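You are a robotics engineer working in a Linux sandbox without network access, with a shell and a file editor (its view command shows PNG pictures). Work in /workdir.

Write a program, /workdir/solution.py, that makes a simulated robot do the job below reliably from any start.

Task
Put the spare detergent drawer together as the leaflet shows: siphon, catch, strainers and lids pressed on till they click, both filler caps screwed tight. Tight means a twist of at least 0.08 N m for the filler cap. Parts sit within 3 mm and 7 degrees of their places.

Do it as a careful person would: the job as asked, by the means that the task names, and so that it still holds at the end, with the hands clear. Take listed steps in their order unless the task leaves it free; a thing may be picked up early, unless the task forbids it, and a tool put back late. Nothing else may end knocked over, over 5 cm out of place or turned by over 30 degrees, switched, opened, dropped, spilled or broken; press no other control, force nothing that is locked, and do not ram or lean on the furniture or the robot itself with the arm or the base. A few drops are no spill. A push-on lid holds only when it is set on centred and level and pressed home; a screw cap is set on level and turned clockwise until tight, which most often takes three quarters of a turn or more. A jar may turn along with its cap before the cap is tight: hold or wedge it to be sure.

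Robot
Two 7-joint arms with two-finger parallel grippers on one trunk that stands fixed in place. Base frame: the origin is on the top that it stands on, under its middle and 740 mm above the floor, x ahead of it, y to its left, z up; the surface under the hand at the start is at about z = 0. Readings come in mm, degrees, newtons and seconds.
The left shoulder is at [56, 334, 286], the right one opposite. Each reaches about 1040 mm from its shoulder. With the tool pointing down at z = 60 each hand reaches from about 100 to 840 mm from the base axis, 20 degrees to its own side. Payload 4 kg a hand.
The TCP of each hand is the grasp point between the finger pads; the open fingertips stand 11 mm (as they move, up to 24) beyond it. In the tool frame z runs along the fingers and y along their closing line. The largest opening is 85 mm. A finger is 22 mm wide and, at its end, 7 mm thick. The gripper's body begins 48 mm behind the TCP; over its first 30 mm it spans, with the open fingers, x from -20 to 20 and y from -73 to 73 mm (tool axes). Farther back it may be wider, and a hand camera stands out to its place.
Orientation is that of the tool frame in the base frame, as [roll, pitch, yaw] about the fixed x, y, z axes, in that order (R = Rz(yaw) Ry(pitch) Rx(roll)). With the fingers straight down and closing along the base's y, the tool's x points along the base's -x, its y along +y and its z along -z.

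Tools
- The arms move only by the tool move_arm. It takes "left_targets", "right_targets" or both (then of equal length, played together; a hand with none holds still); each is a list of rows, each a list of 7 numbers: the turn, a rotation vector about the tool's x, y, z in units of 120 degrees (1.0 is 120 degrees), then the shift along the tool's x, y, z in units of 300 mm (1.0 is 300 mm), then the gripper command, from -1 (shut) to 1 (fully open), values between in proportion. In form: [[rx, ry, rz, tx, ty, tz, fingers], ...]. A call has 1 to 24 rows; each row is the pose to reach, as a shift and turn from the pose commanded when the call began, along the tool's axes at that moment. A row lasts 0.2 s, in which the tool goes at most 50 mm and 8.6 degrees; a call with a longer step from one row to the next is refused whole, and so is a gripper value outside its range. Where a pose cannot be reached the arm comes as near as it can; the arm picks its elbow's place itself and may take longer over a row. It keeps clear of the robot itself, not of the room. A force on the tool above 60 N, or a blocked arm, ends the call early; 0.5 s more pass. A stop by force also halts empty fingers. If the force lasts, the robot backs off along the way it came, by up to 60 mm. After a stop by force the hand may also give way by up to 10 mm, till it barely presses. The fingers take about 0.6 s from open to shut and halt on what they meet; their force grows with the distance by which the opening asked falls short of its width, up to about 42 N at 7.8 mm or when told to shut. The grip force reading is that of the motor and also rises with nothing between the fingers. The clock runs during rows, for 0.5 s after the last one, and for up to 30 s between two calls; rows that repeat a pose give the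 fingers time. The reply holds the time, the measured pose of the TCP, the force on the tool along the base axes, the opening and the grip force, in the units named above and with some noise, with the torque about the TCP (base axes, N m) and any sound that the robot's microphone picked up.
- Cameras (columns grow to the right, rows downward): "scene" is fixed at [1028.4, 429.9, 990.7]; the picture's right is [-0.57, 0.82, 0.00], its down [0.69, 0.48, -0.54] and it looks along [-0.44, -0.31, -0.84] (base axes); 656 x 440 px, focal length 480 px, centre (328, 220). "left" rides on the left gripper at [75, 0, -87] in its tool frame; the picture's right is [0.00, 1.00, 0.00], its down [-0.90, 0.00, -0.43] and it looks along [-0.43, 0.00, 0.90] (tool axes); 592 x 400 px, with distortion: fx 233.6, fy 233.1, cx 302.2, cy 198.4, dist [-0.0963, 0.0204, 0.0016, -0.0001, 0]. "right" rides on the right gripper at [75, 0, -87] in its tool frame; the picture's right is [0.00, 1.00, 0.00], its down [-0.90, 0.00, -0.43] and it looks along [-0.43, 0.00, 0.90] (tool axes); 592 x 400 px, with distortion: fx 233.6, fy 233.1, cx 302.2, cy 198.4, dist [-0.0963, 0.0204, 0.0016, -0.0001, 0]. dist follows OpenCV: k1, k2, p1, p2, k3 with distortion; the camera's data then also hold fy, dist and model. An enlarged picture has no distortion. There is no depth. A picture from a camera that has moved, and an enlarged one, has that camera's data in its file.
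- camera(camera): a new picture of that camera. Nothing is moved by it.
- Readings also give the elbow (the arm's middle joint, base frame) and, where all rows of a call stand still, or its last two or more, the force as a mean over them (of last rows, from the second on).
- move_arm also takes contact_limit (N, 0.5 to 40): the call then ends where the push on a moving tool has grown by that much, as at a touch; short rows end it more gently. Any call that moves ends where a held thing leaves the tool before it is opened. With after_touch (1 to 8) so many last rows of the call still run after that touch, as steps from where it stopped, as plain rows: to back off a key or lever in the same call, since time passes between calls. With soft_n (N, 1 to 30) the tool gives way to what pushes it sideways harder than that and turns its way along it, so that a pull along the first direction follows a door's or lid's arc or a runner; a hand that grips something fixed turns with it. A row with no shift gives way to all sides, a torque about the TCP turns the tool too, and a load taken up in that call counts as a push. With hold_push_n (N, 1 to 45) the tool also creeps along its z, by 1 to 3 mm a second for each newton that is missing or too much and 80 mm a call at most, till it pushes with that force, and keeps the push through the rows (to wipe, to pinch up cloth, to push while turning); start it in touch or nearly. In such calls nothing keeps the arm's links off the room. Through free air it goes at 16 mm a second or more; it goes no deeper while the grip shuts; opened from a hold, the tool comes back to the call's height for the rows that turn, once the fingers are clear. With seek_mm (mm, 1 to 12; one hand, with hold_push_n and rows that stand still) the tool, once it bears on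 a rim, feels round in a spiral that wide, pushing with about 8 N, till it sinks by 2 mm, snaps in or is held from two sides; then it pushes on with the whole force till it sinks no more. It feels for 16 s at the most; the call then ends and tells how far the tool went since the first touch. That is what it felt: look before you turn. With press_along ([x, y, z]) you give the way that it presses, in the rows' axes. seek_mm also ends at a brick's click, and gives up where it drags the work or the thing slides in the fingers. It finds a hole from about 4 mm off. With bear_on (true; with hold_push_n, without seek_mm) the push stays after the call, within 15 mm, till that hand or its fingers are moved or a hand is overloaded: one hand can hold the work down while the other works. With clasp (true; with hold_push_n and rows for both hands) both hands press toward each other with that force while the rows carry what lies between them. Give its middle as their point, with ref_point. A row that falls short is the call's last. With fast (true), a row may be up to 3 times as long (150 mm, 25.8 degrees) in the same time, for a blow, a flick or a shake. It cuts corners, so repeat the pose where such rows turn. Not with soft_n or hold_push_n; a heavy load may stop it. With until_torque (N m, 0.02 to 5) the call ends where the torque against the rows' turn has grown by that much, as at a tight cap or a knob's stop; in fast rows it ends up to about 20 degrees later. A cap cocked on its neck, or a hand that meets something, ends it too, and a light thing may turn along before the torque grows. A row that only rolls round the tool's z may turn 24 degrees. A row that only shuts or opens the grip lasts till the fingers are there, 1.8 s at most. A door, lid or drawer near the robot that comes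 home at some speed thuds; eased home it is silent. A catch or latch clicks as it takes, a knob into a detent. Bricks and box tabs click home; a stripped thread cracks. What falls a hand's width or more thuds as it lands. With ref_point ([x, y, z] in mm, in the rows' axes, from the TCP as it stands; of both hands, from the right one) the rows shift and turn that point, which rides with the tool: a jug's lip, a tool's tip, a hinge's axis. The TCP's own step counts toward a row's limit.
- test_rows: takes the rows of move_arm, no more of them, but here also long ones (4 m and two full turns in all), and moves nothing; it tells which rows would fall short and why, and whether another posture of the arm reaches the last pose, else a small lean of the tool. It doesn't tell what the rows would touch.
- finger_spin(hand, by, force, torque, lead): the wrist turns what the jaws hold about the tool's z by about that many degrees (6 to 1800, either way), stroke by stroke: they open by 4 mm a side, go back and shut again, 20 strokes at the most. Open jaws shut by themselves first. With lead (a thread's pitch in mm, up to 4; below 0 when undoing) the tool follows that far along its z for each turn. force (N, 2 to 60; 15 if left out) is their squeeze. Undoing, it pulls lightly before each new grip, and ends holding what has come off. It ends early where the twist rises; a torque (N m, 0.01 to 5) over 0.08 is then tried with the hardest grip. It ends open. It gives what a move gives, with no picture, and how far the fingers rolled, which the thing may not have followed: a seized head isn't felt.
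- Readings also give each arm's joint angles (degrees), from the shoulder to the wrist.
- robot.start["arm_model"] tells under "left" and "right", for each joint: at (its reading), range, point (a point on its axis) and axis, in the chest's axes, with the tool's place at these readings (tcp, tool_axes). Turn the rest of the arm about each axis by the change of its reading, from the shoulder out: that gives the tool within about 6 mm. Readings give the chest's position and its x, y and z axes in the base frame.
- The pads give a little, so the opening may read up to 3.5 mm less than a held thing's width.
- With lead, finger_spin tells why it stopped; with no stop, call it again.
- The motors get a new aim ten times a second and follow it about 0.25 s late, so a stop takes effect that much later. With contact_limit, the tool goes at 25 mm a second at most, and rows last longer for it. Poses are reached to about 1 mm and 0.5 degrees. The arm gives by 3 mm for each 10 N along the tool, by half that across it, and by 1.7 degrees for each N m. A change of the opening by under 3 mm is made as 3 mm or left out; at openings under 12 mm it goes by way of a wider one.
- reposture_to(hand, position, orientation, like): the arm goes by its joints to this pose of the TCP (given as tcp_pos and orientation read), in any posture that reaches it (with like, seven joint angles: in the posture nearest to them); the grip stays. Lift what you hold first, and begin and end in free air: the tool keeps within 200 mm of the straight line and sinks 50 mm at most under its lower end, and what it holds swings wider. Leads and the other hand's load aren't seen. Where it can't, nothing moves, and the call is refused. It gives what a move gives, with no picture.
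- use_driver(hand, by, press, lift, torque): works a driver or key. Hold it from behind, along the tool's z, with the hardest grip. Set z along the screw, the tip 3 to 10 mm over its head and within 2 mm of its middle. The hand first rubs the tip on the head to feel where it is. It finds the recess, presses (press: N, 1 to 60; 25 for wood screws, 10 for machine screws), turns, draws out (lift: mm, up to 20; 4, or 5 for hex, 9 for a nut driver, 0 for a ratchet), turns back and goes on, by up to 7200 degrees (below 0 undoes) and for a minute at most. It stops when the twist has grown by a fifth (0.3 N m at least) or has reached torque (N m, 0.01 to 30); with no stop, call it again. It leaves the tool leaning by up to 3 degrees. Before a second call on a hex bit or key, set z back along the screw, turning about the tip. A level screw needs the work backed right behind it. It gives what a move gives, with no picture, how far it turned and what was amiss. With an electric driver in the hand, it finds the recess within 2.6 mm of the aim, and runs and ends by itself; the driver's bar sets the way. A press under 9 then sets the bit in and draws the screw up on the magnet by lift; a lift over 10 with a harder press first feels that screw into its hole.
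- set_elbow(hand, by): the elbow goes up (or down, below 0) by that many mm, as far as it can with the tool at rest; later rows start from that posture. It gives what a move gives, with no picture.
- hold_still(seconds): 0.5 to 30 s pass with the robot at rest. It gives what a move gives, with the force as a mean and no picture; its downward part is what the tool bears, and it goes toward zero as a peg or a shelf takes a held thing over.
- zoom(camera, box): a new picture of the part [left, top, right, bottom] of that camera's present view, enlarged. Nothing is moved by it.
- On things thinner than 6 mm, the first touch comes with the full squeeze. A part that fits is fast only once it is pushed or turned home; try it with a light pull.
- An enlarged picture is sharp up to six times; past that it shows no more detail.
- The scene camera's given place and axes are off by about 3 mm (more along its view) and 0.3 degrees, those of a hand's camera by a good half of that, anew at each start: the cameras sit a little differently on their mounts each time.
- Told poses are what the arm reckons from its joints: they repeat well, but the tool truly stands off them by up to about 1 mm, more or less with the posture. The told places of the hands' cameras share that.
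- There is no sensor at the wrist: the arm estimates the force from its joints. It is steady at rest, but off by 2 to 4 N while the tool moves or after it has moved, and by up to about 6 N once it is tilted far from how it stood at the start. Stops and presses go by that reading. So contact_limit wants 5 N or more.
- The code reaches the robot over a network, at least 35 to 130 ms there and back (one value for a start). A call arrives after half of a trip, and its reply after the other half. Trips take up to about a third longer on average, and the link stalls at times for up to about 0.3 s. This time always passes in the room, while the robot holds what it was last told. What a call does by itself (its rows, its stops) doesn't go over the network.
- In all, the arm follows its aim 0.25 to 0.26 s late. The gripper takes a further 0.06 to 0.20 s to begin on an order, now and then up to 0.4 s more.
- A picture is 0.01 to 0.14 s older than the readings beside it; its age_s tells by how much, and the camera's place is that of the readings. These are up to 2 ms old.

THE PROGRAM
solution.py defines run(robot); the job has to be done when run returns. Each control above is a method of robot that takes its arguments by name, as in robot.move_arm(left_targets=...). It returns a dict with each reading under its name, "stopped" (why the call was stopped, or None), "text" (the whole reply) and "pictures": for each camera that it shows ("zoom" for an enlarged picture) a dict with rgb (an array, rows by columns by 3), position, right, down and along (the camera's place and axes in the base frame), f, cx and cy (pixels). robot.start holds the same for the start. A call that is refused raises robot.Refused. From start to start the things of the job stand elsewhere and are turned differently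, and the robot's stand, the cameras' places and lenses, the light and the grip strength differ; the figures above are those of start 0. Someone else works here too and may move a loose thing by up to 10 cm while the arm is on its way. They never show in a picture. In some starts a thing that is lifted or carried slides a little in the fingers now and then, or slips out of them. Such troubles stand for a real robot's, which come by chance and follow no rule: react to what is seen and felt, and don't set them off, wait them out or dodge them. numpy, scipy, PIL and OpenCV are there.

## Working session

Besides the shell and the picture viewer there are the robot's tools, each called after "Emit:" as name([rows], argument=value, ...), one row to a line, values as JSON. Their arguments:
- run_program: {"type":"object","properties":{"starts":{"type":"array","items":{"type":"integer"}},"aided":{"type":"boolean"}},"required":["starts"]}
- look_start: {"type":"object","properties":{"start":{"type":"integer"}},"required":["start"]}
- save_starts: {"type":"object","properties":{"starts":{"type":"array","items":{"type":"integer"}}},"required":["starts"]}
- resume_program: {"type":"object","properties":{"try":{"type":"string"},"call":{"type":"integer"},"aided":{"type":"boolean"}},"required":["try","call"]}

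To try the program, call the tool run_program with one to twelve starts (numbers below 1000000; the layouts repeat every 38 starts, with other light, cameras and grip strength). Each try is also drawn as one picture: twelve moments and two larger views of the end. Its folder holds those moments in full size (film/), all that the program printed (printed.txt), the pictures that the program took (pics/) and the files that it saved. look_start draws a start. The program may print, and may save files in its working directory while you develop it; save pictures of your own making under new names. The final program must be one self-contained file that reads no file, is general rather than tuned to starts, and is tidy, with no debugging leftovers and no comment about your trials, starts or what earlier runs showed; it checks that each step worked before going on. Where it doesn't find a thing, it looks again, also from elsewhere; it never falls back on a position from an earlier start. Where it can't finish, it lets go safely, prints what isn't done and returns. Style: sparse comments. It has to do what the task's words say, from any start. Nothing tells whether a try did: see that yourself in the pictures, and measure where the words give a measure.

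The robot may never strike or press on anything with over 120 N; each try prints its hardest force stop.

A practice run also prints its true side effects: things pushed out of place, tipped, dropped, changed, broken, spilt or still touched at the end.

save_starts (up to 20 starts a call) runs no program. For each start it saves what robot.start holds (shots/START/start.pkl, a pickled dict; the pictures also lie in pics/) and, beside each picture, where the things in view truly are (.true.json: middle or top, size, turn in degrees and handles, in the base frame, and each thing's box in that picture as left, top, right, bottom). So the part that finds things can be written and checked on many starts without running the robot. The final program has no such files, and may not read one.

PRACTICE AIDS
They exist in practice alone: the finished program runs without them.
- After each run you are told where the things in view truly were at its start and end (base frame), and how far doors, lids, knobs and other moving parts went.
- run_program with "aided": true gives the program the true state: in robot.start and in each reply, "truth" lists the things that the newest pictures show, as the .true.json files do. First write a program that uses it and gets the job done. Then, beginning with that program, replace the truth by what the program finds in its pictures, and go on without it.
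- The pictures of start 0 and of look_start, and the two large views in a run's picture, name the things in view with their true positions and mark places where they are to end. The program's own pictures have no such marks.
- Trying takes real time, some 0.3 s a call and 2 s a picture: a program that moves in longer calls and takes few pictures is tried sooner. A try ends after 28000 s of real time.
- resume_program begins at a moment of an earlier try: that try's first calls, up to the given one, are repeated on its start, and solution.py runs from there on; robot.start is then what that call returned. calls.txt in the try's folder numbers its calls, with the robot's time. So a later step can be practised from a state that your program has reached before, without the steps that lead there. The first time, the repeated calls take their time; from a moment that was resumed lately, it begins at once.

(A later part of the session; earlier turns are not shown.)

```bash
cd /workdir && cat src/i_job.py; cat src/c_vision.py
```

```text
# ---------------------------------------------------------------- the job

class Job(Sight):
    unslid = None  # where the drawer stood before it was slid

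    def close_on(self, hand, part, width, sure=Z):
        """Grip a part whose place is known best along the tool's direction sure."""
        hand.grip(0)
        if not width - 4 < hand.opening < width + 2.5:
            closed = hand.opening
            hand.grip(max(closed, width) + 2 * PLAY)
            raise Trouble(f'the fingers closed to {closed:.0f} mm on the {part.name}')
        part.put(part.T, hand)
        hand.load, hand.held_width = part, hand.opening
        part.gripped, part.sure, part.mishaps = part.local, unit(sure * (1, 0, 1)), 0

    def let_go(self, hand, base=None):
        part, hand.load = hand.load, None
        if part.base is hand:
            part.put(part.T, base)
        hand.grip(hand.opening + 2 * PLAY)

    def free_height(self, hand, tool, top):
        """How far above a tool pose the hand and its load are still well clear of everything."""
        heights = np.arange(0, top, 3.0)
        boxes = hand.boxes().at(shifted(np.tile(tool, (len(heights), 1, 1)), heights[:, None] * Z))
        near = (boxes.gap(self.room.obstacles()) < 6) | (lowest(boxes) < 10)
        return heights[near].max(initial=0) + 3

    def take(self, part, leg):
        """Pick a part up; if it lies otherwise than planned for, only note how it lies."""
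        take, i = leg.take, leg.index
        hand, width, rise = take.hand, take.grasps.widths[i], take.rise[i]
        planned = part.T @ take.turn[i]

        def lying():
            turns = part.T @ part.kind.symmetries
            return turns[angle_between(turns, planned).argmin()]

        def tool(height=0.0):
            return shifted(lying() @ take.grasps.poses[i], height * Z)

        self.travel(hand, tool(rise), take.q[i], tool())
        hand.grip(width + 2 * PLAY)
        self.scan(hand, hand.look(), [part])
        if not part.known or not hand.is_at(tool(rise), 10):
            return
        hand.move(tool(rise))
        hand.move(tool(self.free_height(hand, tool(), rise)), 20)
        found = self.identify(part, [hand.look(around(part.shape, part.T, 12))], part.T, 0.6)
        if found.worth < 0.15:
            raise Trouble(f'the {part.name} is no longer where it was')
        part.put(found.T)
        hand.move(tool(hand.aim[2, 3] - tool()[2, 3]))
        hand.move(tool(), contact_limit=12)
        self.close_on(hand, part, width, hand.T[2, :3])
        self.rise(hand)
        self.check_load(hand)

    def hand_over(self, part, meeting):
        first, second = part.base, part.base.other

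        def tool(distance):
            return part.T @ meeting.grasp @ pose(p=-distance * Z)

        self.travel(first, meeting.giving, meeting.first)
        self.check_load(first)
        self.travel(second, tool(70), meeting.second)
        second.grip(meeting.width + 2 * PLAY)
        start = second.aim
        try:
            for distance in (70, 28):
                if distance < 70:
                    second.move(tool(distance), 20)
                found = self.measure(part, [second.look(around(part.shape, part.T, 8))], spread(1.2, 0.7))
                if found.score < 0.35:
                    raise Trouble(f'the {second.name} hand does not see the {part.name}')
                part.put(found.T, first)
            second.move(tool(0), contact_limit=10)
            self.close_on(second, part, meeting.width)
        except Trouble:
            second.feel(start, 20)
            raise
        self.let_go(first)
        first.move(first.aim @ pose(p=-70 * Z), 20)
        self.check_load(second)

    def set_down(self, part, leg):
        hand, give = part.base, leg.give

        def tool(height=0.0):
            return shifted(leg.target @ give.turn[0] @ inverse(part.local), height * Z)

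        self.travel(hand, tool(give.rise[0]), give.q[0], tool())
        hand.move(tool(self.free_height(hand, tool(), give.rise[0]) + 10), 20)
        hand.feel(tool(-4), 3, contact_limit=6)
        self.let_go(hand)
        part.put(leg.target)
        self.rise(hand)

    def feel_in(self, hand, part, tool):
        """Dip the part at likely spots round its reckoned seat until it gets past the rim."""
        seat, ahead = part.home[:3, :3], hand.T[:3, 0] * (1, 1, 0)
        random = np.random.default_rng(0)
        guesses = random.normal(size=(600, 2)) * 0.7 + random.normal(size=(600, 1)) * 0.8 * (unit(ahead) @ seat)[:2]
        guesses[0], chances = 0, np.ones(len(guesses))
        nearness = np.exp(-(((guesses[:, None] - guesses) / part.play) ** 2).sum(-1) / 2)
        for attempt in range(12):
            spot = seat[:, :2] @ guesses[(nearness @ chances).argmax() if attempt else 0]
            hand.move(shifted(tool(part.entry + 2.5), spot), 6)
            hand.feel(shifted(tool(part.entry - 4), spot), 1.2, contact_limit=6)
            if part.offset[2] < part.entry - 3:
                return
            chances *= 1 - 0.9 * np.exp(-(((guesses - part.offset[:2]) / part.play) ** 4).sum(-1))
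        raise Trouble(f'the {part.name} does not go into its place')

    def press(self, hand, clicks):
        """Push harder and harder until there is a click."""
        for force in (15, 25, 35, 45):
            if hand.clicks == clicks:
                hand.push(force)
        if hand.clicks == clicks:
            hand.feel(shifted(hand.aim, -2.5 * Z), 0.5, 3)
        hand.push(1, 5)
        return hand.clicks > clicks

    def is_tight(self, hand):
        """Grip the cap, pin the drawer to the table through it and feel whether the cap resists turning."""
        hand.grip(0)
        hand.push(15, 5)
        start = hand.moment[2]
        for _ in range(6):
            hand.push(15, 3, 2)
            if hand.moment[2] - start > 0.35:
                break
        tight = hand.moment[2] - start > 0.35
        hand.push(1, 4)
        return tight

    def screw(self, hand, part):
        self.let_go(hand, part.parent)
        for _ in range(7):
            reply = hand.call('finger_spin', hand=hand.name, by=180, torque=0.06, lead=3)
            hand.set_fingers(hand.opening)
            self.check_drawer(hand, part)
            if reply['stopped']:
                tight = self.is_tight(hand)
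                hand.grip(hand.opening + 2 * PLAY)
                if tight:
                    return
        raise Trouble(f'the {part.name} does not get tight')

    def insert(self, part, give):
        """Put a held part in its place; if things stand otherwise than planned for, only note how."""
        hand, rise = part.base, give.rise[0]

        def tool(height=0.0):
            return shifted(part.home @ give.turn[0], height * Z) @ inverse(part.local)

        if part.joint == 'screw':
            sweep = hand.boxes().at(tool() @ part.kind.symmetries[::2]).flat()
            if sweep.gap(self.room.other_arm(hand, 20))[0] < 0:
                self.make_way(hand.other, sweep)
        self.travel(hand, tool(rise), give.q[0], tool())
        for close in (False, True):
            if close:
                hand.move(tool(rise))
                hand.move(tool(self.free_height(hand, tool(), rise)), 20)
            before = tool()
            self.check_load(hand)
            self.check_drawer(hand, part)
            if np.linalg.norm((tool() - before)[:3, 3]) > 12 or angle_between(tool(), before) > 8:
                return self.rise(hand)
        clicks = hand.clicks
        self.feel_in(hand, part, tool)
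        hand.feel(shifted(hand.aim, -(part.offset[2] + 1) * Z), 4, contact_limit=8)
        if part.joint == 'screw':
            self.screw(hand, part)
        else:
            if part.joint == 'click':
                if not self.press(hand, clicks):
                    raise Trouble(f'the {part.name} does not click')
            elif part.offset[2] > 2:
                hand.push(12)
                hand.push(1, 5)
                if part.offset[2] > 3.5:
                    raise Trouble(f'the {part.name} sticks on its way in')
            self.let_go(hand, part.parent)
        self.rise(hand, 130)
        self.check_drawer(hand, part)
        found = self.measure(part, [hand.look(around(part.shape, part.home, 10))], spread((0.7, 0.7, 2), 1),
                             part.home @ give.turn[0])
        part.put(part.home, part.parent)
        part.fast = True

    def better_place(self, waiting):
        """A pose near the drawer's own at which the hands can reach the seats of some parts."""
        tray, now = self.tray, self.tray.T
        start = self.unslid = now if self.unslid is None else self.unslid
        built, drawer = self.built()
        seats = apply(inverse(now), [apply(part.home, part.shape.middle) for part in waiting])
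        shoulders, choices = np.array([hand.arm.shoulder for hand in self.hands]), []
        for bearing, by, swing in itertools.product(range(0, 360, 20), (20, 38), range(-18, 19, 9)):
            twist = np.r_[by * turn(Z, bearing) @ X, np.radians(swing) * Z]
            way = np.array([twisted(start, share * twist, start[:3, 3]) for share in (0.5, 1)])
            room = np.linalg.norm((apply(way[1], seats)[:, None] - shoulders)[..., :2], axis=-1).min()
            choices.append((0.1 * by + 0.2 * abs(swing) - min(room, 258), way))
        obstacles = self.room.obstacles(*built)
        for _, way in sorted(choices, key=lambda choice: choice[0])[:60]:
            if drawer.boxes.at(way).gap(obstacles).min() > 2:
                tray.put(way[1])
                good = all(Planner(self.room, part).can_seat() for part in waiting)
                tray.put(now)
                if good:
                    return way[1]
        raise Trouble(f'the place of the {waiting[0].name} is out of reach')

    def slide_drawer(self):
        """Slide the drawer a little by its flap, away from the arm that it stands too close to."""
        flap = self.parts[0]
        target = self.better_place([part for part in self.parts if not part.fast])
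        take = min(Planner(self.room, flap).at_rest(flap.T), key=lambda offer: offer.cost.min())
        hand, i = take.hand, take.cost.argmin()
        if not flap.fast or not np.isfinite(take.cost[i]):
            raise Trouble('the drawer cannot be slid')

        def tool(height=0.0):
            return shifted(flap.T @ take.turn[i] @ take.grasps.poses[i], height * Z)

        self.travel(hand, tool(take.rise[i]), take.q[i], tool())
        hand.grip(take.grasps.widths[i] + 2 * PLAY)
        self.check_drawer(hand, flap)
        hand.move(tool(take.rise[i]))
        hand.move(tool(), contact_limit=12)
        hand.grip(0)
        self.tray.put(target)
        hand.feel(tool(), 3, contact_limit=20)
        hand.grip(take.grasps.widths[i] + 2 * PLAY)
        self.rise(hand, 130)
        self.check_drawer(hand, flap)

    def recover(self, part):
        """After a step has gone wrong: see who still holds what, and get the hands clear."""
        for hand in self.hands:
            if hand.load:
                hand.feel(hand.aim, stay=3)
                if hand.opening < hand.held_width - 5:
                    hand.load = None
                    if part.base is hand:
                        part.forget()
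        part.mishaps += 1
        for hand in self.hands:
            self.rise(hand)

    def bring(self, part):
        """Take the steps that get a part into its place, and others where they fail."""
        failures = 0
        for _ in range(40):
            if part.fast:
                return
            try:
                if not part.known:
                    self.search([part], part.last_seen * (1, 1, 0), 130, (200, 330), 9)
                held, planner = part.base in self.hands, Planner(self.room, part, failures)
                if not held and not planner.can_seat():
                    self.slide_drawer()
                    continue
                leg = planner.next_leg(held and part.mishaps > 1)
                if not held:
                    self.take(part, leg)
                elif leg.meeting:
                    self.hand_over(part, leg.meeting)
                elif leg.target is not None:
                    self.set_down(part, leg)
                else:
                    self.insert(part, leg.give)
            except Trouble:
                failures += 1
                if failures > 8:
                    raise
                self.recover(part)
        raise Trouble(f'the {part.name} does not get to its place')

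    def withdraw(self):
        """Set down what is still held and get the hands clear."""
        for hand in self.hands:
            with contextlib.suppress(Trouble):
                leg = hand.load and Planner(self.room, hand.load).next_leg(by_table=True)
                if leg and leg.target is not None:
                    self.set_down(hand.load, leg)
            with contextlib.suppress(Trouble):
                if hand.load:
                    hand.feel(shifted(hand.aim, -lowest(hand.boxes().at(hand.T))[0] * Z), contact_limit=6)
                    self.let_go(hand)
                self.rise(hand, 130)


def run(robot):
    job = Job(robot)
    try:
        job.survey()
        for part in job.parts:
            job.bring(part)
    except Trouble as trouble:
        print(f'Stopped: {trouble}.')
    job.withdraw()
    undone = [part.name for part in job.parts if not part.fast]
    print('Not done: ' + ', '.join(undone) + '.' if undone else 'The drawer is put together.')


# ---------------------------------------------------------------- pictures and edge fitting

class View:
    """An undistorted picture with its camera's pose."""

    def __init__(self, picture, mount=np.eye(4), blockers=(), balance=(1, 1, 1)):
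        axes = np.array([picture['right'], picture['down'], picture['along']], float).T
        self.told = pose(Rotation.from_matrix(axes).as_matrix(), picture['position'])
        self.T = self.told @ mount
        self.f, self.centre = picture['f'], np.array([picture['cx'], picture['cy']]) - 0.5
        self.rgb = np.asarray(picture['rgb'], np.float32) * np.float32(balance)
        self.size = np.array(self.rgb.shape[1::-1])
        self.blockers = list(blockers)
        self.blurs = {}

    @property
    def eye(self):
        return self.T[:3, 3]

    def project(self, points):
        q = (points - self.eye) @ self.T[:3, :3]
        depth = np.maximum(q[..., 2], 1e-3)
        return self.centre + self.f * q[..., :2] / depth[..., None], depth

    def rays(self, pixels):
        q = (np.asarray(pixels, float) - self.centre) / self.f
        return unit(np.concatenate([q, np.ones(q.shape[:-1] + (1,))], -1) @ self.T[:3, :3].T)

    def on_level(self, pixels, z):
        rays = self.rays(pixels)
        return self.eye + rays * ((z - self.eye[2]) / np.minimum(rays[..., 2], -1e-3))[..., None]

    def inside(self, pixels, border=2):
        return ((pixels > border) & (pixels < self.size - 1 - border)).all(-1)

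    def sees(self, points, others=()):
        seen = self.inside(self.project(points)[0])
        for shape, T in self.blockers + list(others):
            back = inverse(T)
            eye, local = apply(back, self.eye), apply(back, points)
            ray = local - eye
            t = np.clip(ray @ (shape.middle - eye) / (ray * ray).sum(1), 0, 1)
            near = seen & (np.linalg.norm(eye + t[:, None] * ray - shape.middle, axis=1) < shape.reach)
            if near.any():
                seen[near] = ~shape.hides(eye, local[near])
        return seen

    def colours(self, pixels, blur=0.8):
        blur = round(blur * 2) / 2 or 0.5
        if blur not in self.blurs:
            self.blurs[blur] = cv2.GaussianBlur(self.rgb, (0, 0), blur)
        flat = np.asarray(pixels, np.float32).reshape(len(pixels), -1, 2)
        found = cv2.remap(self.blurs[blur], flat, None, cv2.INTER_LINEAR, borderMode=cv2.BORDER_REPLICATE)
        return found.reshape(np.shape(pixels)[:-1] + (3,))


def edge_peaks(view, pixels, normals, reach, tint, outline):
    """Along each normal: the offsets (px) and strengths of the four clearest edges."""
    step = max(0.75, reach / 24)
    count = int(np.ceil(reach / step)) + 4
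    offsets = np.arange(-count, count + 1) * step
    lines = pixels[:, None] + normals[:, None] * offsets[:, None]
    aside = normals[:, None, ::-1] * (1, -1) * max(1.5, step)
    profile = sum(view.colours(lines + k * aside, max(1.0, 0.6 * step)) for k in (-1, 0, 1)) / 3
    inner, outer = profile[:, :-4], profile[:, 4:]
    change = gaussian_filter1d(profile, 0.8, axis=1, order=1)[:, 2:-2] * 4
    grey = change.mean(-1)
    slope = np.sqrt(grey ** 2 + 3 * ((change - grey[..., None]) ** 2).sum(-1))
    contrast = slope / ((inner + outer).mean(-1) / 2 + 25)
    left, mid, right = slope[:, :-2], slope[:, 1:-1], slope[:, 2:]
    where = offsets[3:-3] + step * np.clip(0.5 * (left - right) / np.minimum(left - 2 * mid + right, -1e-6), -1, 1)
    contrast = contrast[:, 1:-1]
    strength = ((mid > left) & (mid >= right)) * contrast ** 2 / (contrast ** 2 + 0.045 ** 2)
    strength *= np.clip(contrast / (0.3 * contrast.max(1, keepdims=True) + 1e-6), 0.3, 1)
    if tint is not None:
        fall = np.clip(0.5 + (tint(inner) - tint(outer))[:, 1:-1] * 3, 0, 1)
        strength *= np.where(outline[:, None], 0.3 + 0.7 * fall, 0.65)
    best = np.argsort(-strength, axis=1)[:, :4]
    return np.take_along_axis(where, best, 1), np.take_along_axis(strength, best, 1)


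class Edges:
    """A shape's visible edge points in some views, with the picture edges found near them (mm)."""

    def __init__(self, shape, T, views, reach, tint=None, others=(), most=260):
        parts = []
        about = apply(T, shape.middle)
        for index, view in enumerate(views):
            at, along, out, length, rim = shape.edges_from(apply(inverse(T), view.eye))
            at, along, out = apply(T, at), along @ T[:3, :3].T, out @ T[:3, :3].T
            keep = np.flatnonzero(view.sees(at, others) & (at[:, 2] > -3))
            if len(keep) < 4:
                continue
            thin = max(1.0, len(keep) / most)
            keep = keep[(np.arange(int(len(keep) / thin)) * thin).astype(int)]
            at, along, out, length, rim = at[keep], along[keep], out[keep], length[keep] * thin, rim[keep]
            pixels, depth = view.project(at)
            normal = unit(view.project(at + 0.1 * along)[0] - pixels)[:, ::-1] * (1, -1)
            moved = (view.project(at + 0.1 * out)[0] - pixels) * 10
            scale = (normal * moved).sum(1)
            normal, scale = normal * np.sign(scale)[:, None], np.abs(scale)
            pixel = 1 / np.median(scale)
            offsets, strength = edge_peaks(view, pixels, normal, max(4.0, reach / pixel), tint, rim)
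            parts.append((at, out, length, offsets / scale[:, None], strength,
                          np.full(len(at), pixel), np.full(len(at), index)))
        self.count = sum(len(p[0]) for p in parts)
        if self.count:
            self.at, self.out, self.length, self.offsets, self.strength, self.pixel, self.view = (
                np.concatenate(c) for c in zip(*parts))
            self.gain = np.c_[self.out, np.cross(self.at - about, self.out)]
            self.weight = self.length / self.length.sum()

    def support(self, moves, width):
        """How well each row of moves (mm along the normals) puts the points on picture edges."""
        miss = (self.offsets.astype(np.float32) - moves[..., None].astype(np.float32)) / width[:, None].astype(np.float32)
        return (self.strength.astype(np.float32) / (1 + miss * miss) ** 2).max(-1) @ self.weight

    def matches(self, moves, width):
        miss = self.offsets - moves[:, None]
        worth = self.strength / (1 + (miss / width[:, None]) ** 2) ** 2
        best = worth.argmax(1)[:, None]
        return np.take_along_axis(miss, best, 1)[:, 0], np.take_along_axis(worth, best, 1)[:, 0]


class Fit:
    def __init__(self, T, score=0.0, seen=0.0, covariance=None):
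        self.T, self.score, self.seen, self.covariance = T, score, seen, covariance
        self.worth = 0.0


def spread(shift=(0, 0, 0), swing=(0, 0, 0), axes=np.eye(3)):
    """Standard deviations (mm, degrees) along and about some axes, as columns of twists."""
    columns = np.zeros((6, 6))
    columns[:3, :3] = axes * np.broadcast_to(shift, 3)
    columns[3:, 3:] = axes * np.radians(np.broadcast_to(swing, 3))
    return columns[:, np.abs(columns).sum(0) > 0]


def fit(shape, start, views, prior, tint=None, others=(), wobble=0.0, search=True):
    """Move a shape from its start pose, within the prior, until its edges lie on those of the views.

    Each view may stand off its reckoned place by about wobble mm.
    """
    about = apply(start, shape.middle)
    size = prior.shape[1]
    lever = np.r_[1, 1, 1, [0.8 * shape.reach] * 3]
    reach = 2.5 * np.sqrt(((prior * lever[:, None]) ** 2).sum(1)).max() + 2 * wobble
    x = np.zeros(size + (3 * len(views) if wobble else 0))
    random = np.random.default_rng(1)
    fine = 0
    for stage in range(8):
        edges = Edges(shape, twisted(start, prior @ x[:size], about), views, reach, tint, others)
        if edges.count < 8:
            return Fit(start)
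        gain = edges.gain @ prior
        floor = np.maximum(1.3 * edges.pixel, 0.3)
        if search and reach > 4 * np.median(floor) + 2 * wobble:
            mean, cloud = np.zeros(size), random.normal(size=(150 * size, size))
            cloud *= min(1.3, 0.5 * reach / (np.abs(gain).sum(1).mean() / 2 + 1e-6))
            for shrink in (4, 6, 9):
                tries = np.vstack([np.zeros(size), mean, mean + cloud])
                worth = edges.support(tries @ gain.T, np.maximum(floor + wobble, reach / shrink))
                worth -= 0.002 * ((tries + x[:size]) ** 2).sum(1)
                elite = tries[np.argsort(-worth)[:4 * size]]
                mean = elite[0]
                cloud = random.normal(size=(100 * size, len(elite))) @ (elite - elite.mean(0)) / np.sqrt(len(elite))
        else:
            mean = np.zeros(size)
        if wobble:
            mine = edges.view[:, None] == np.arange(len(views))
            gain = np.c_[gain, (mine[:, :, None] * edges.out[:, None] * wobble).reshape(edges.count, -1)]
        step = np.r_[mean, x[size:]]
        base = np.r_[x[:size], np.zeros(len(x) - size)]
        noise = np.maximum(0.6 * edges.pixel, 0.1)
        for shrink in (4, 5, 6, 8, 10, 12):
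            miss, worth = edges.matches(gain @ step, np.maximum(floor, reach / shrink))
            weight = worth * edges.weight * 16 * np.sqrt(len(views)) / noise ** 2
            information = (gain.T * weight) @ gain + np.eye(len(x))
            step += np.linalg.solve(information, gain.T @ (weight * miss) - base - step)
        x = base + step
        least = 4 * np.median(floor) + 2 * wobble
        fine += reach <= least
        if fine == 2:
            break
        reach = max(reach / 2.5, 0.99 * least)
    score = edges.matches(gain @ step, 1.5 * floor)[1] @ edges.weight
    covariance = prior @ np.linalg.inv(information)[:size, :size] @ prior.T
    return Fit(twisted(start, prior @ x[:size], about), score, edges.length.sum() / len(views), covariance)
```

```bash
cd /workdir && cat dev/spy.py dev/e9.py dev/e5.py dev/build.py dev/off.py dev/sub.py; cat lg tr; ls; ls dev
```

```text
import time,pickle,os,traceback,sys,base64
np.set_printoptions(precision=1,suppress=True,linewidth=200)
_LOG=open('log.txt','w'); _N=[0]; _T=[0.]; _TRUTH={}; _CALLS=[0]; _VERB=[0]
def log(*a): print(f'{_T[0]:6.1f}',*a,file=_LOG,flush=True)
def _draw(view,items,others=()):
    im=(255*(np.clip(view.rgb,0,255)/255)**.7).astype(np.uint8)[:,:,::-1].copy()
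    for shape,T in items:
        at,al,out,ln,rim=shape.edges_from(apply(inverse(T),view.eye)); at=apply(T,at)
        if not len(at): continue
        s=view.sees(at,others); px=view.project(at[s])[0]
        for (u,v),r in zip(px,rim[s]): cv2.circle(im,(int(u*16),int(v*16)),12,(0,0,255) if r else (0,255,255),-1,cv2.LINE_AA,4)
    return im
_fit=fit
def fit(shape,start,views,prior,tint=None,others=(),*a,**k):
    F=_fit(shape,start,views,prior,tint,others,*a,**k)
    fr=sys._getframe(1); th=fr.f_locals.get('thing'); up=fr.f_back if fr.f_code.co_name=='measure' else fr
    while up.f_code.co_name.startswith('<'): up=up.f_back
    who=up.f_code.co_name
    if who in _QUIET: return F
    _N[0]+=1; d=apply(F.T,shape.middle)-apply(start,shape.middle)
    log(f'   fit{_N[0]} {who} {th.name[:14] if th else ""} s={F.score:.2f} n={F.seen:.0f} d={d} r={Rotation.from_matrix(F.T[:3,:3]@start[:3,:3].T).as_rotvec(degrees=True)}'.replace('  ',' ').replace('[ ','['))
    cv2.imwrite(f'fit{_N[0]:03d}.jpg',np.hstack([_draw(v,[(shape,F.T)],others)[:399] for v in views[:2]]))
    return F
_QUIET=("identify",)
_ident=Sight.identify
def identify(self,thing,views,start,*a,**k):
    F=_ident(self,thing,views,start,*a,**k)
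    if sys._getframe(1).f_code.co_name=='take':
        _N[0]+=1; log(f'   fit{_N[0]} low s={F.score:.2f} w={F.worth:.2f} d={apply(F.T,thing.shape.middle)-thing.middle}'); cv2.imwrite(f'fit{_N[0]:03d}.jpg',_draw(views[0],[(thing.shape,F.T)]))
    return F
Sight.identify=identify
_scan=Sight.scan
def scan(self,hand,whole,things,*a):
    old={t:(t.T,t.trust,t.middle) for t in things if t.known}; _scan(self,hand,whole,things,*a)
    log('   scan',hand.name,*[t.name[:11]+(':LOST' if not t.known else f':{t.trust:.2f}' if t not in old else f':{t.trust-old[t][1]:+.2f} d={t.middle-old[t][2]} a={angle_between(old[t][0]@t.kind.symmetries,t.T).min():.0f}') for t in things if t.known or t in old])
Sight.scan=scan
_KEYS={'stopped','text','time','chest position','chest axes','pictures','truth'}
class Spy:
    def __init__(self,robot): self._r=robot; self.start=robot.start; self.Refused=robot.Refused
    def __getattr__(self,name):
        f=getattr(self._r,name)
        def g(**k):
            try: r=f(**k)
            except self.Refused as e: log('  REFUSED',name,str(e)[:200]); raise
            _CALLS[0]+=1; _T[0]=r.get('time',_T[0])
            extra={a:b for a,b in r.items() if a not in _KEYS and not a.startswith(('left','right','stopped'))}
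            if name not in('zoom','camera') and (r['stopped'] and 'by as much as was asked' not in r['stopped'] or extra): log(f'  #{_CALLS[0]}',name,str(r['stopped'] or '')[:110].replace('the force on the tool changed by as much as was asked','TOUCH').split('; the comm')[0],extra or '')
            for t in r.get('truth',[]): _TRUTH.setdefault(t['name'],{})[0]=t
            return r
        return g
_init=Job.__init__
def _ji(self,robot): _init(self,Spy(robot))
Job.__init__=_ji
_call=Hand.call
def call(self,tool,aim=None,**k):
    r=_call(self,tool,aim,**k)
    opt={a:b for a,b in k.items() if a in('contact_limit','hold_push_n','seek_mm','until_torque','by','torque','soft_n')}
    if opt and (self.load or 'hold_push_n' in opt):
        log(f'  #{_CALLS[0]}',*[f'{a[:4]}={b}' for a,b in opt.items()],'off',self.load.offset if self.load else self.T[:3,3],'F',self.force,'M',r[self.name+'_moment'],'o',self.opening)
    return r
Hand.call=call
def _all(job): return [job.leaflet]+job.things+list(job.hands)
def dump(job):
    A=_all(job)
    def enc(v):
        return ('@',A.index(v)) if isinstance(v,(Thing,Hand)) else ('B',v.poses,v.half,np.array(v.margin)) if isinstance(v,Boxes) else [enc(x) for x in v] if isinstance(v,list) else v
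    skip=('seat','entry','play','kind','shape','robot','arm','lens','hands','things','parts','room','fixtures','mast')
    st=[{k:enc(v) for k,v in vars(o).items() if k not in skip} for o in A+[job.room,job]]
    s={k:v for k,v in job.robot.start.items() if k not in('pictures','truth')}
    s['pictures']={c:{k:(v.shape if k=='rgb' else v) for k,v in p.items()} for c,p in job.robot.start['pictures'].items()}
    pickle.dump((st,s,_CALLS[0]),open(f'state{_CALLS[0]:04d}.pkl','wb'))
def restore(robot,blob):
    st,s,_CALLS[0]=pickle.loads(base64.b64decode(blob))
    for p in s['pictures'].values(): p['rgb']=np.zeros(p['rgb'],np.uint8)
    robot.start=s; job=Job(robot); A=_all(job)
    def dec(v):
        if isinstance(v,tuple) and len(v) and isinstance(v[0],str): return A[v[1]] if v[0]=='@' else Boxes(*v[1:]) if v[0]=='B' else v
        return [dec(x) for x in v] if isinstance(v,list) else v
    for o,d in zip(A+[job.room,job],st): vars(o).update({k:dec(v) for k,v in d.items() if k not in('seat','entry','play')})
    return job
def _wrap(name,save):
    f=getattr(Job,name)
    def g(self,*a,**k):
        if save: dump(self)
        log(f'#{_CALLS[0]}',name,*[x.name for x in a if hasattr(x,'name')],*[f'cost {x.cost:.0f} {x.take.hand.name}' for x in a if isinstance(x,Leg)]); return f(self,*a,**k)
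    setattr(Job,name,g)
for _n in('is_tight','take','hand_over','set_down','insert','make_way','slide_drawer','withdraw','press','screw','search','recover','survey','inspect'):
    if hasattr(Job,_n): _wrap(_n,_n not in('make_way','is_tight','press','screw'))
_ti=Trouble.__init__
def _tr(self,*a): log('  TROUBLE',*a); Exception.__init__(self,*a)
Trouble.__init__=_tr
_run=run
def run(robot):
    try: _run(robot)
    except Exception: log(traceback.format_exc()[-900:]); print('CRASH')
    log('cpu',time.process_time())
def run(robot):
    job=restore(robot,STATE)
    try:
        for p in job.parts: job.bring(p)
    except Exception: log(traceback.format_exc()[-500:])
import glob,sys,base64
src=''.join(open(f).read() for f in sorted(glob.glob('/workdir/src/*.py')))
for f in sys.argv[1:]:
    src+='\n'+(f'STATE={base64.b64encode(open(f,"rb").read())!r}\n' if f.endswith('.pkl') else open(f).read())
open('/workdir/solution.py','w').write(src); compile(src,'s','exec')
# offline restore of a saved state: job=state('runs/013_start22/state0070.pkl')
exec(open('/workdir/dev/lib.py').read())
import base64
os.makedirs('/tmp/w',exist_ok=True); os.chdir('/tmp/w'); exec(open('/workdir/dev/spy.py').read()); os.chdir('/workdir')
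def dump(job): pass
def log(*a): print(*a)
class FakeRobot:
    class Refused(Exception): pass
def state(path): return restore(FakeRobot(),base64.b64encode(open(path,'rb').read()))
import functools
@functools.cache
def picmap(r):
    calls=[int(l.split()[0]) for l in open(r+'/calls.txt') if 'zoom' in l]
    fs=sorted(glob.glob(r+'/pics/*_zoom.json'),key=lambda f:int(f.split('/')[-1].split('_')[0]))
    return dict(zip(calls,fs))
def pic(r,n):
    f=picmap(r)[n]; d=json.load(open(f)); d['rgb']=cv2.imread(f[:-4]+'png')[:,:,::-1]; return d
def sub(p,*pairs):
    s=open(p).read()
    for a,b in zip(pairs[::2],pairs[1::2]):
        assert a in s,(p,a); s=s.replace(a,b)
    open(p,'w').write(s)
def between(p,a,b,new):
    s=open(p).read(); i=s.index(a); j=s.index(b,i) if b else len(s); open(p,'w').write(s[:i]+new+s[j:])
#!/bin/bash
# compact log
cat runs/$1*/log.txt | sed 's/  */ /g; s/-0\. /0 /g; s/-0\.\]/0]/g; s/\. / /g; s/\.\]/]/g; s/check_//; s/ of th / /' | cut -c1-${2:-170}
#!/bin/bash
# steps and troubles only
./lg $1 ${2:-150} | grep -v " fit[0-9]\| scan \|cont=\|hold=\|'heard': 'snap'\| press \|finger_spin {\|is_tight\| screw " | sed 's/ of the / /; s/the //g; s/TROUBLE/!!/' | cut -c1-${2:-150}
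dev
lay.py
lg
meas.py
mont.py
ortho.py
pics
runs
shots
solution.py
src
start0
t1.py
t10.py
t11.py
t12.py
t13.py
t14.py
t15.py
t16.py
t17.py
t18.py
t19.py
t2.py
t20.py
t21.py
t22.py
t23.py
t3.py
t4.py
t5.py
t6.py
t7.py
t8.py
t9.py
tr
v
base0.py
build.py
e1.py
e10.py
e11.py
e2.py
e3.py
e4.py
e5.py
e6.py
e7.py
e8.py
e9.py
fake.py
head.py
lib.py
off.py
setup.py
shot.py
spy.py
sub.py
truth.py
```

```bash
cd /workdir && cp -r src /tmp/src_028 && ls runs | tail -20 && ./lg 028_start78 150 | grep -v calibrate | sed -n 1,110p
```

```text
026_start49
026_start57
027_start45
027_start46
027_start60
027_start62
028_start104
028_start106
028_start110
028_start60
028_start76
028_start78
028_start80
028_start85
028_start87
028_start89
028_start91
028_start95
029_start95
030_start95
 0.0 #0 survey
 3.0 scan left block:0.81 powder flap:0.67 release cat:0.70 detergent t:0.79 softener ta:0.72 strainer of:0.45 detergent l:0.68 filler cap :0.56 drawe
 3.0 scan right strainer of:0.44 softener li:0.53
 3.0 #52 search
 30.6 scan left siphon cap:0.80 filler cap :0.61
 30.6 #56 take powder flap cost 3 left
 38.7 scan left powder flap:+0.73 d=[-1.2 -0.3 0 ] a=0
 41.6 fit21 low s=0.70 w=0.70 d=[-0.2 -0.5 0 ]
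 46.8 fit22 load powder flap s=0.63 n=198 d=[1.5 1.3 0 ] r=[1.3 -0.4 -0.2]
 46.8 fit23 load powder flap s=0.67 n=189 d=[1.3 1 0.3] r=[1.7 -0.5 -0.3]
 46.8 #68 insert powder flap
 46.8 #68 make_way right
 54.4 fit24 load powder flap s=0.60 n=210 d=[-0.1 2.1 0 ] r=[1 0.5 -0.2]
 54.4 fit25 load powder flap s=0.63 n=188 d=[0.2 0.6 -1.5] r=[5.5 1.2 -0.3]
 54.4 fit26 drawer s=0.70 n=1382 d=[-2.4 1.3 -0.4] r=[0 0 0]
 57.2 fit27 load powder flap s=0.64 n=203 d=[-0.1 2 0 ] r=[1.1 0.4 -0.2]
 57.2 fit28 load powder flap s=0.67 n=189 d=[0.1 1.8 0.3] r=[1.4 0.8 -0.4]
 57.2 fit29 drawer s=0.68 n=1252 d=[0.1 -0.2 -0.4] r=[0 0 0]
 61.0 #80 cont=6 off [-0.5 -0.1 40.8] F [0.1 3.2 1.7] M [-0.23, 0.08, -0.1] o 12.0
 63.8 #82 cont=6 off [ 1.6 0.5 41.1] F [-0.4 2.2 0.9] M [-0.23, -0.04, -0.05] o 12.0
 66.5 #84 cont=6 off [-0.4 0 36.9] F [-0.3 1.4 -0.1] M [-0.24, 0.09, -0.02] o 12.0
 69.2 #85 cont=8 off [-0.6 0.3 0.9] F [1 1.7 4.4] M [-0.08, 0.24, 0.02] o 12.0
 71.4 fit30 drawer s=0.73 n=1466 d=[-0.1 -1.1 -0.4] r=[0 0 0]
 71.4 fit31 insert powder flap s=0.71 n=190 d=[-0.1 0.2 -0.9] r=[-0.2 0.1 0.3]
 71.4 #90 take release catch cost 11 left
 82.0 scan left release cat:+0.72 d=[-1.6 -0.4 0 ] a=0
 86.3 fit32 low s=0.79 w=0.75 d=[ 0.2 -0.1 -0.1]
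 91.5 fit33 load release catch s=0.61 n=102 d=[0.7 2.2 -0.1] r=[0.4 -0.3 -0.3]
 91.5 fit34 load release catch s=0.74 n=102 d=[1 3 -2.3] r=[-2.4 0.2 -0.4]
 91.5 #108 insert release catch
 100.4 fit35 load release catch s=0.71 n=102 d=[-0.1 -0.1 -2.9] r=[-0.1 2.3 0.2]
 100.4 fit36 load release catch s=0.84 n=102 d=[1.6 0.2 -3.7] r=[-0.5 1 -0.2]
 100.4 fit37 drawer s=0.69 n=1053 d=[0.7 -0.1 -0.2] r=[0 0 0]
 103.3 fit38 load release catch s=0.78 n=102 d=[0 0 0] r=[0.1 0 -0.1]
 103.3 fit39 load release catch s=0.78 n=102 d=[0.2 0.1 -0.1] r=[0.2 0 0.1]
 103.3 fit40 drawer s=0.68 n=1052 d=[-0.1 -0.3 -0.3] r=[0 0 0]
 107.3 #120 cont=6 off [-0.2 0.1 14.9] F [ 0.6 -1.4 -0.1] M [0.24, 0.06, 0.02] o 26.0
 110.2 #122 cont=6 off [ 0.3 0.7 15 ] F [-0.4 -2.2 0.1] M [0.32, -0.12, 0.05] o 26.0
 113.1 #124 cont=6 off [-0.1 -0.5 15.1] F [-1.6 -1.1 0.7] M [0.21, -0.1, -0.06] o 26.0
 116.0 #126 cont=6 off [-0.3 -1.7 15.1] F [-1.4 -1.2 0.9] M [0.3, -0.1, 0.0] o 26.0
 119.1 #128 cont=6 off [ 0 1.2 14.8] F [-1.1 -0.9 0.3] M [0.31, -0.15, -0.03] o 26.0
 122.1 #130 cont=6 off [ 0.2 -0.4 15.2] F [-1.2 -1.8 1.1] M [0.36, -0.12, 0.01] o 26.0
 125.0 #132 cont=6 off [ 0.4 -1.9 14.9] F [ 0 -2.2 0.2] M [0.38, -0.09, 0.01] o 26.0
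 128.0 #134 cont=6 off [-0.4 0.8 14.9] F [-0.7 -0.1 0.6] M [0.09, -0.04, -0.19] o 26.0
 131.0 #136 cont=6 off [ 0.3 -0.8 15.1] F [-1.6 0.1 1.2] M [0.16, -0.05, -0.13] o 26.0
 133.8 #138 cont=6 off [-0.3 1.6 14.8] F [-0.2 -1.1 1.5] M [0.24, 0.09, -0.05] o 26.0
 136.8 #140 cont=6 off [ 0.4 0.3 15.2] F [-0.1 -0.2 -0.2] M [0.25, -0.08, -0.08] o 26.0
 139.6 #142 cont=6 off [0 -0.7 15.1] F [-1.4 -1.4 -0.9] M [0.22, -0.35, 0.02] o 26.0
 139.6 TROUBLE the release catch does not go into its place
 139.6 #142 recover release catch
 142.4 #144 insert release catch
 143.4 fit41 load release catch s=0.83 n=102 d=[0 0 0.1] r=[0 0 0]
 143.4 fit42 load release catch s=0.84 n=102 d=[0.2 0 0 ] r=[0 0 0]
 143.4 fit43 drawer s=0.70 n=1053 d=[-0.1 0.1 -0.3] r=[0 0 0]
 146.2 fit44 load release catch s=0.78 n=102 d=[0 0 0.1] r=[0.1 0.1 -0.1]
 146.2 fit45 load release catch s=0.78 n=102 d=[0.2 0.1 0 ] r=[0.1 0.1 -0.1]
 146.2 fit46 drawer s=0.68 n=1046 d=[0.2 0 -0.4] r=[0 0 0]
 150.1 #155 cont=6 off [-0.2 -0.5 15.3] F [-0.1 -0.6 1.7] M [0.16, 0.18, -0.11] o 26.0
 153.0 #157 cont=6 off [ 0.4 0.5 15.2] F [0.6 0.2 0.8] M [0.0, 0.14, -0.13] o 26.0
 155.8 #159 cont=6 off [-0.1 0.8 15.2] F [-1.2 0.4 1 ] M [0.03, -0.22, -0.22] o 26.0
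 158.8 #161 cont=6 off [-0.4 -1.6 15.3] F [-0.7 -0.3 0.7] M [0.23, -0.12, -0.04] o 26.0
 161.7 #163 cont=6 off [-0.1 -0.1 15.3] F [-1.2 -0.3 0.9] M [0.04, -0.16, -0.11] o 26.0
 164.6 #165 cont=6 off [0 1.2 14.9] F [-0.1 0.2 1.1] M [0.11, -0.03, -0.17] o 26.0
 167.6 #167 cont=6 off [ 0.2 -0.5 15.2] F [ 0.7 -1.6 0.9] M [0.24, 0.12, 0.11] o 26.0
 170.5 #169 cont=6 off [ 0.4 -1.6 15.3] F [ 1.5 -2.2 1.2] M [0.29, 0.25, 0.13] o 26.0
 173.4 #171 cont=6 off [-0.8 1.5 15.2] F [-0.5 -1.3 0.2] M [0.22, -0.1, -0.05] o 26.0
 176.3 #173 cont=6 off [-0.8 0.2 15.3] F [-1.6 -0.1 0.2] M [0.02, -0.2, -0.08] o 26.0
 179.2 #175 cont=6 off [ 0.2 -1.5 15.1] F [-0.5 0.4 0.5] M [-0.01, -0.06, -0.04] o 26.0
 182.3 #177 cont=6 off [ 0.9 2.3 15.1] F [-0.6 -0.5 1.3] M [0.05, -0.03, -0.1] o 26.0
 182.3 TROUBLE the release catch does not go into its place
 182.3 #177 recover release catch
 184.8 #179 insert release catch
 185.7 fit47 load release catch s=0.84 n=102 d=[0 0 0.1] r=[0 -0.1 0 ]
 185.7 fit48 load release catch s=0.85 n=102 d=[0.2 0 0 ] r=[0 0 0]
 185.7 fit49 drawer s=0.70 n=1044 d=[0.2 0 -0.3] r=[0 0 0]
 188.6 fit50 load release catch s=0.77 n=102 d=[0 0 0.1] r=[0.1 0.2 -0.1]
 188.6 fit51 load release catch s=0.77 n=102 d=[0.1 0 0.1] r=[0.1 0.3 -0.1]
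 188.6 fit52 drawer s=0.68 n=1050 d=[-0.3 0 -0.4] r=[0 0 0]
 192.5 #190 cont=6 off [-0.9 -0.9 15.3] F [-1 -1.3 1.2] M [0.34, -0.06, -0.12] o 26.0
 195.4 #192 cont=6 off [ 0.2 0.3 15.3] F [ 0.3 -1 1 ] M [0.2, 0.15, -0.01] o 26.0
 198.3 #194 cont=6 off [ 0.2 -0.5 15.1] F [ 1 -2.1 1.2] M [0.34, 0.19, -0.06] o 26.0
 201.4 #196 cont=6 off [-0.4 1.4 15 ] F [-1 -2.8 0.1] M [0.45, -0.23, -0.01] o 26.0
 204.1 #198 cont=6 off [ 0.7 0.4 15.2] F [ 0 -1.3 -0.1] M [0.27, -0.12, -0.01] o 26.0
 207.1 #200 cont=6 off [-0.4 0.8 15.1] F [-3.2 -0.3 -0.3] M [0.17, -0.44, -0.16] o 26.0
 209.9 #202 cont=6 off [-0.1 -1.5 15 ] F [-1.6 -1.8 0.7] M [0.3, -0.14, 0.05] o 26.0
 212.9 #204 cont=6 off [-0.3 -0.1 15.2] F [ 0 -0.2 0.1] M [0.04, 0.01, 0.01] o 26.0
 215.9 #206 cont=6 off [ 0.3 1.3 15 ] F [ 1.8 -0.3 -0.6] M [0.15, 0.11, -0.06] o 26.0
 218.8 #208 cont=6 off [ 0.8 -1.7 15.1] F [ 0.7 -1.8 0 ] M [0.21, -0.01, 0.07] o 26.0
 221.7 #210 cont=6 off [ 0.5 -0.4 14.9] F [ 0.1 -2.6 1.5] M [0.38, 0.03, 0.11] o 26.0
 224.8 #212 cont=6 off [-1.2 -0.1 15.2] F [ 0.7 -2.7 0.4] M [0.39, 0.15, 0.09] o 26.0
 224.8 TROUBLE the release catch does not go into its place
 224.8 #212 recover release catch
 227.2 #214 insert release catch
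 228.2 fit53 load release catch s=0.84 n=102 d=[0 0 0.2] r=[0 0.2 0 ]
 228.2 fit54 load release catch s=0.84 n=102 d=[0.1 0 0.2] r=[0 0.3 0 ]
 228.2 fit55 drawer s=0.71 n=1038 d=[0.4 0 -0.3] r=[0 0 0]
 230.9 fit56 load release catch s=0.78 n=102 d=[0 0 0.2] r=[0.1 0.1 -0.1]
 230.9 fit57 load release catch s=0.79 n=102 d=[0.2 0.1 0.1] r=[0.2 0.1 -0.1]
 230.9 fit58 drawer s=0.68 n=1039 d=[-0.2 -0.1 -0.4] r=[0 0 0]
 234.9 #225 cont=6 off [-0.2 0.3 15.1] F [-1 -1.3 1.8] M [0.23, -0.08, -0.02] o 26.0
 237.9 #227 cont=6 off [ 0.1 -0.7 15.1] F [-0.8 -1.5 1.4] M [0.35, -0.03, 0.05] o 26.0
 240.6 #229 cont=6 off [-0.6 0.7 14.8] F [-1.1 -0.3 6.3] M [0.22, 0.05, -0.03] o 26.0
 243.0 #231 cont=6 off [ 1 1 15] F [ 0.3 0.3 -0.9] M [-0.04, 0.03, -0.16] o 26.0
 246.0 #233 cont=6 off [-0.2 -1.6 15.1] F [ 0.1 -0.6 -0.7] M [0.12, -0.13, -0.12] o 26.0
 249.0 #235 cont=6 off [-0.3 -0.2 15 ] F [-0.1 -0.8 -1.4] M [0.18, -0.18, -0.13] o 26.0
 251.8 #237 cont=6 off [ 0 1.3 14.9] F [0.9 0.3 1.3] M [0.05, 0.16, -0.1] o 26.0
 254.8 #239 cont=6 off [ 0.5 -0.1 15 ] F [ 0 -0.2 1.4] M [0.09, -0.08, -0.12] o 26.0
 257.7 #241 cont=6 off [ 0 -1.1 15 ] F [-1.2 -1 1.5] M [0.19, -0.09, 0.06] o 26.0
 260.9 #243 cont=6 off [-0.8 1.4 15.1] F [-0.6 0.6 -1.2] M [0.06, -0.27, 0.06] o 26.0
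 263.9 #245 cont=6 off [ 0.8 0.4 14.8] F [ 0.2 0.3 -0.8] M [0.18, -0.14, -0.03] o 26.0
```

```bash
cd /workdir && python3 mont.py /tmp/m.png 3 0.8 runs/028_start78/fit0{32,33,34,35,36,38}.jpg
```

```text
(no output)
```

View /tmp/m.png

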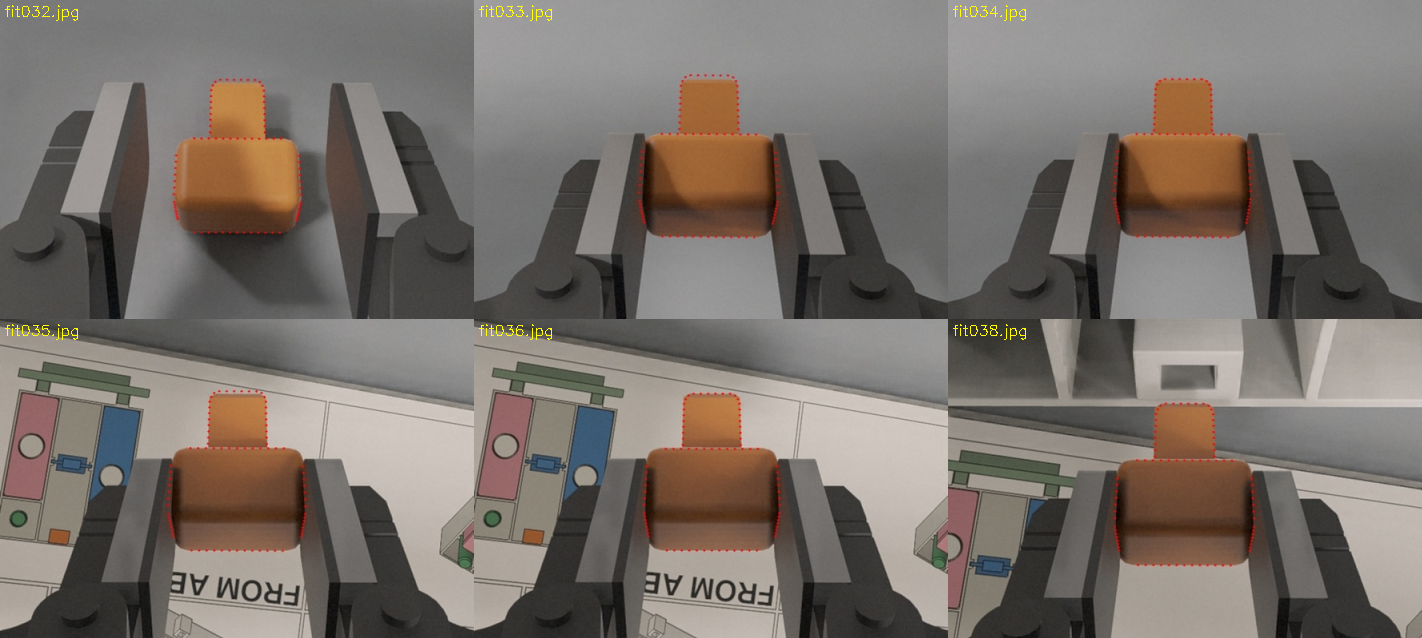

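```bash
cd /workdir && ls runs/028_start78/state* | head -12; cat dev/truth.py | head -30; cat > dev/e12.py <<'E'
def run(robot):
    job=restore(robot,STATE)
    h=job.hands[0]; p=job.parts[1]
    r=job.robot.hold_still(seconds=0.5)
    job.robot.camera(camera='left'); job.robot.camera(camera='scene')
    for n,t in _TRUTH.items():
        if 'catch' in n or 'tray' in n: print(n,{k:v for k,v in t[0].items() if k not in('box','name')})
    print('est',p.middle,Rotation.from_matrix(p.T[:3,:3]).as_euler('xyz',degrees=True),'tray',job.tray.middle,job.tray.T[:3,3],Rotation.from_matrix(job.tray.T[:3,:3]).as_euler('xyz',degrees=True))
    print('hand',h.T, 'eye',(h.T@CAMERA@h.mount)[:3,3], 'mount',h.mount[:3,3])
E
python3 dev/build.py dev/spy.py runs/028_start78/state0144.pkl dev/e12.py
```

```text
runs/028_start78/state0000.pkl
runs/028_start78/state0052.pkl
runs/028_start78/state0056.pkl
runs/028_start78/state0068.pkl
runs/028_start78/state0090.pkl
runs/028_start78/state0108.pkl
runs/028_start78/state0142.pkl
runs/028_start78/state0144.pkl
runs/028_start78/state0177.pkl
runs/028_start78/state0179.pkl
runs/028_start78/state0212.pkl
runs/028_start78/state0214.pkl
NAMES={'detergent drawer tray':'tray','powder flap':'flap','drawer front':'front','detergent tank':'detergent tank','softener tank':'softener tank','siphon cap':'siphon','release catch':'catch','strainer':'strainer','detergent tank lid':'detergent lid','filler cap':'cap','softener tank lid':'softener lid','leaflet':'leaflet'}
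def true_pose(t,kind):
    R=turn(Z,t['yaw'])@turn(X,t['tilt'])
    n=NAMES[t['name']]
    if n in('siphon','strainer') and t['tilt']==90: R=turn(Z,t['yaw']+(90 if n=='siphon' else -90))@turn(X,90)
    mid=kind.shape.middle.copy()
    return pose(R,np.array(t['centre'])-R@mid)
def from_truth(TT,leaflet,tray,parts):
    key={'detergent drawer tray':'tray','detergent tank lid':'detergent lid','softener tank lid':'softener lid'}
    for t in TT:
        if t['name'] not in NAMES: continue
        n=key.get(t['name'],t['name'])
        for p in [leaflet,tray]+parts:
            if p.name.startswith(n) and not p.known: p.put(true_pose(t,p.kind)); p.first_seen=p.middle; break
```

Emit:
resume_program(try="028_start78", call=144, aided=true)

```text
start 78: the program ran to its end; ended at 144 s after 3 calls; force stops 0; side effects: dose catch is still touched; picture: runs/031_start78/film.png
truly, at the start (base frame, mm): detergent drawer tray middle [318.0, -85.0, 23.0], turned -85.0 degrees; powder flap middle [420.0, 155.0, 32.0], turned 42.0 degrees; drawer front middle [550.0, -394.0, 37.0], turned -80.0 degrees; detergent tank middle [262.0, 55.0, 30.0], turned -88.0 degrees; softener tank middle [290.0, -235.0, 30.0], turned -83.0 degrees; siphon cap middle [76.0, -237.0, 11.0], turned 164.0 degrees; release catch middle [306.0, 319.0, 9.0], turned -21.0 degrees; strainer middle [479.0, 242.0, 9.0], turned 21.0 degrees; detergent tank lid middle [235.0, 148.0, 11.0], turned -100.0 degrees; filler cap middle [534.0, 309.0, 8.0], turned 108.0 degrees; strainer middle [319.0, -389.0, 9.0], turned -69.0 degrees; softener tank lid middle [222.0, -515.0, 11.0], turned 59.0 degrees; filler cap middle [184.0, -376.0, 8.0], turned 18.0 degrees; leaflet middle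 [609.0, -47.0, 133.0], turned -100.0 degrees; catch block middle [428.0, 230.0, 9.0], turned -90.0 degrees; dish brush middle [648.0, 430.0, 20.0], turned -82.0 degrees
truly, at the end (base frame, mm): detergent drawer tray middle [318.0, -86.0, 23.0], turned -85.0 degrees; powder flap middle [316.0, -86.0, 36.0], turned 96.0 degrees; drawer front middle [550.0, -394.0, 37.0], turned -80.0 degrees; detergent tank middle [262.0, 55.0, 30.0], turned -88.0 degrees; softener tank middle [290.0, -235.0, 30.0], turned -83.0 degrees; siphon cap middle [76.0, -237.0, 11.0], turned 164.0 degrees; release catch middle [410.0, -78.0, 117.0], turned 95.0 degrees; strainer middle [479.0, 242.0, 9.0], turned 21.0 degrees; detergent tank lid middle [235.0, 148.0, 11.0], turned -100.0 degrees; filler cap middle [534.0, 309.0, 8.0], turned 108.0 degrees; strainer middle [319.0, -389.0, 9.0], turned -69.0 degrees; softener tank lid middle [222.0, -515.0, 11.0], turned 59.0 degrees; filler cap middle [184.0, -376.0, 8.0], turned 18.0 degrees; leaflet middle [609.0, -47.0, 133.0], turned -100.0 degrees; catch block middle [428.0, 230.0, 9.0], turned -90.0 degrees
detergent drawer tray {'centre': [318.0, -86.0, 23.0], 'size': [170.0, 216.0, 45.0], 'yaw': -85.0, 'tilt': 0, 'foot_top_z': [0.0, 45.0]}
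release catch {'centre': [410.0, -78.0, 117.0], 'size': [26.0, 18.0, 32.0], 'yaw': 95.0, 'tilt': 1, 'foot_top_z': [101.0, 133.0]}
catch block {'centre': [428.0, 230.0, 9.0], 'size': [40.0, 40.0, 18.0], 'yaw': -90.0, 'tilt': 0, 'foot_top_z': [0.0, 18.0]}
est [414.  -77.9 116. ] [-0.1  0.5 95.5] tray [318.4 -87.1  22.2] [326.4 -86.3  -0.3] [  0.    0.  -84.6]
hand [[ -0.9  -0.1   0.5 396.6]
 [ -0.1   1.    0.  -79.2]
 [ -0.5  -0.   -0.9 147.6]
 [  0.    0.    0.    1. ]] eye [292.8 -89.  187.3] mount [-0.6  1.7  3. ]
```

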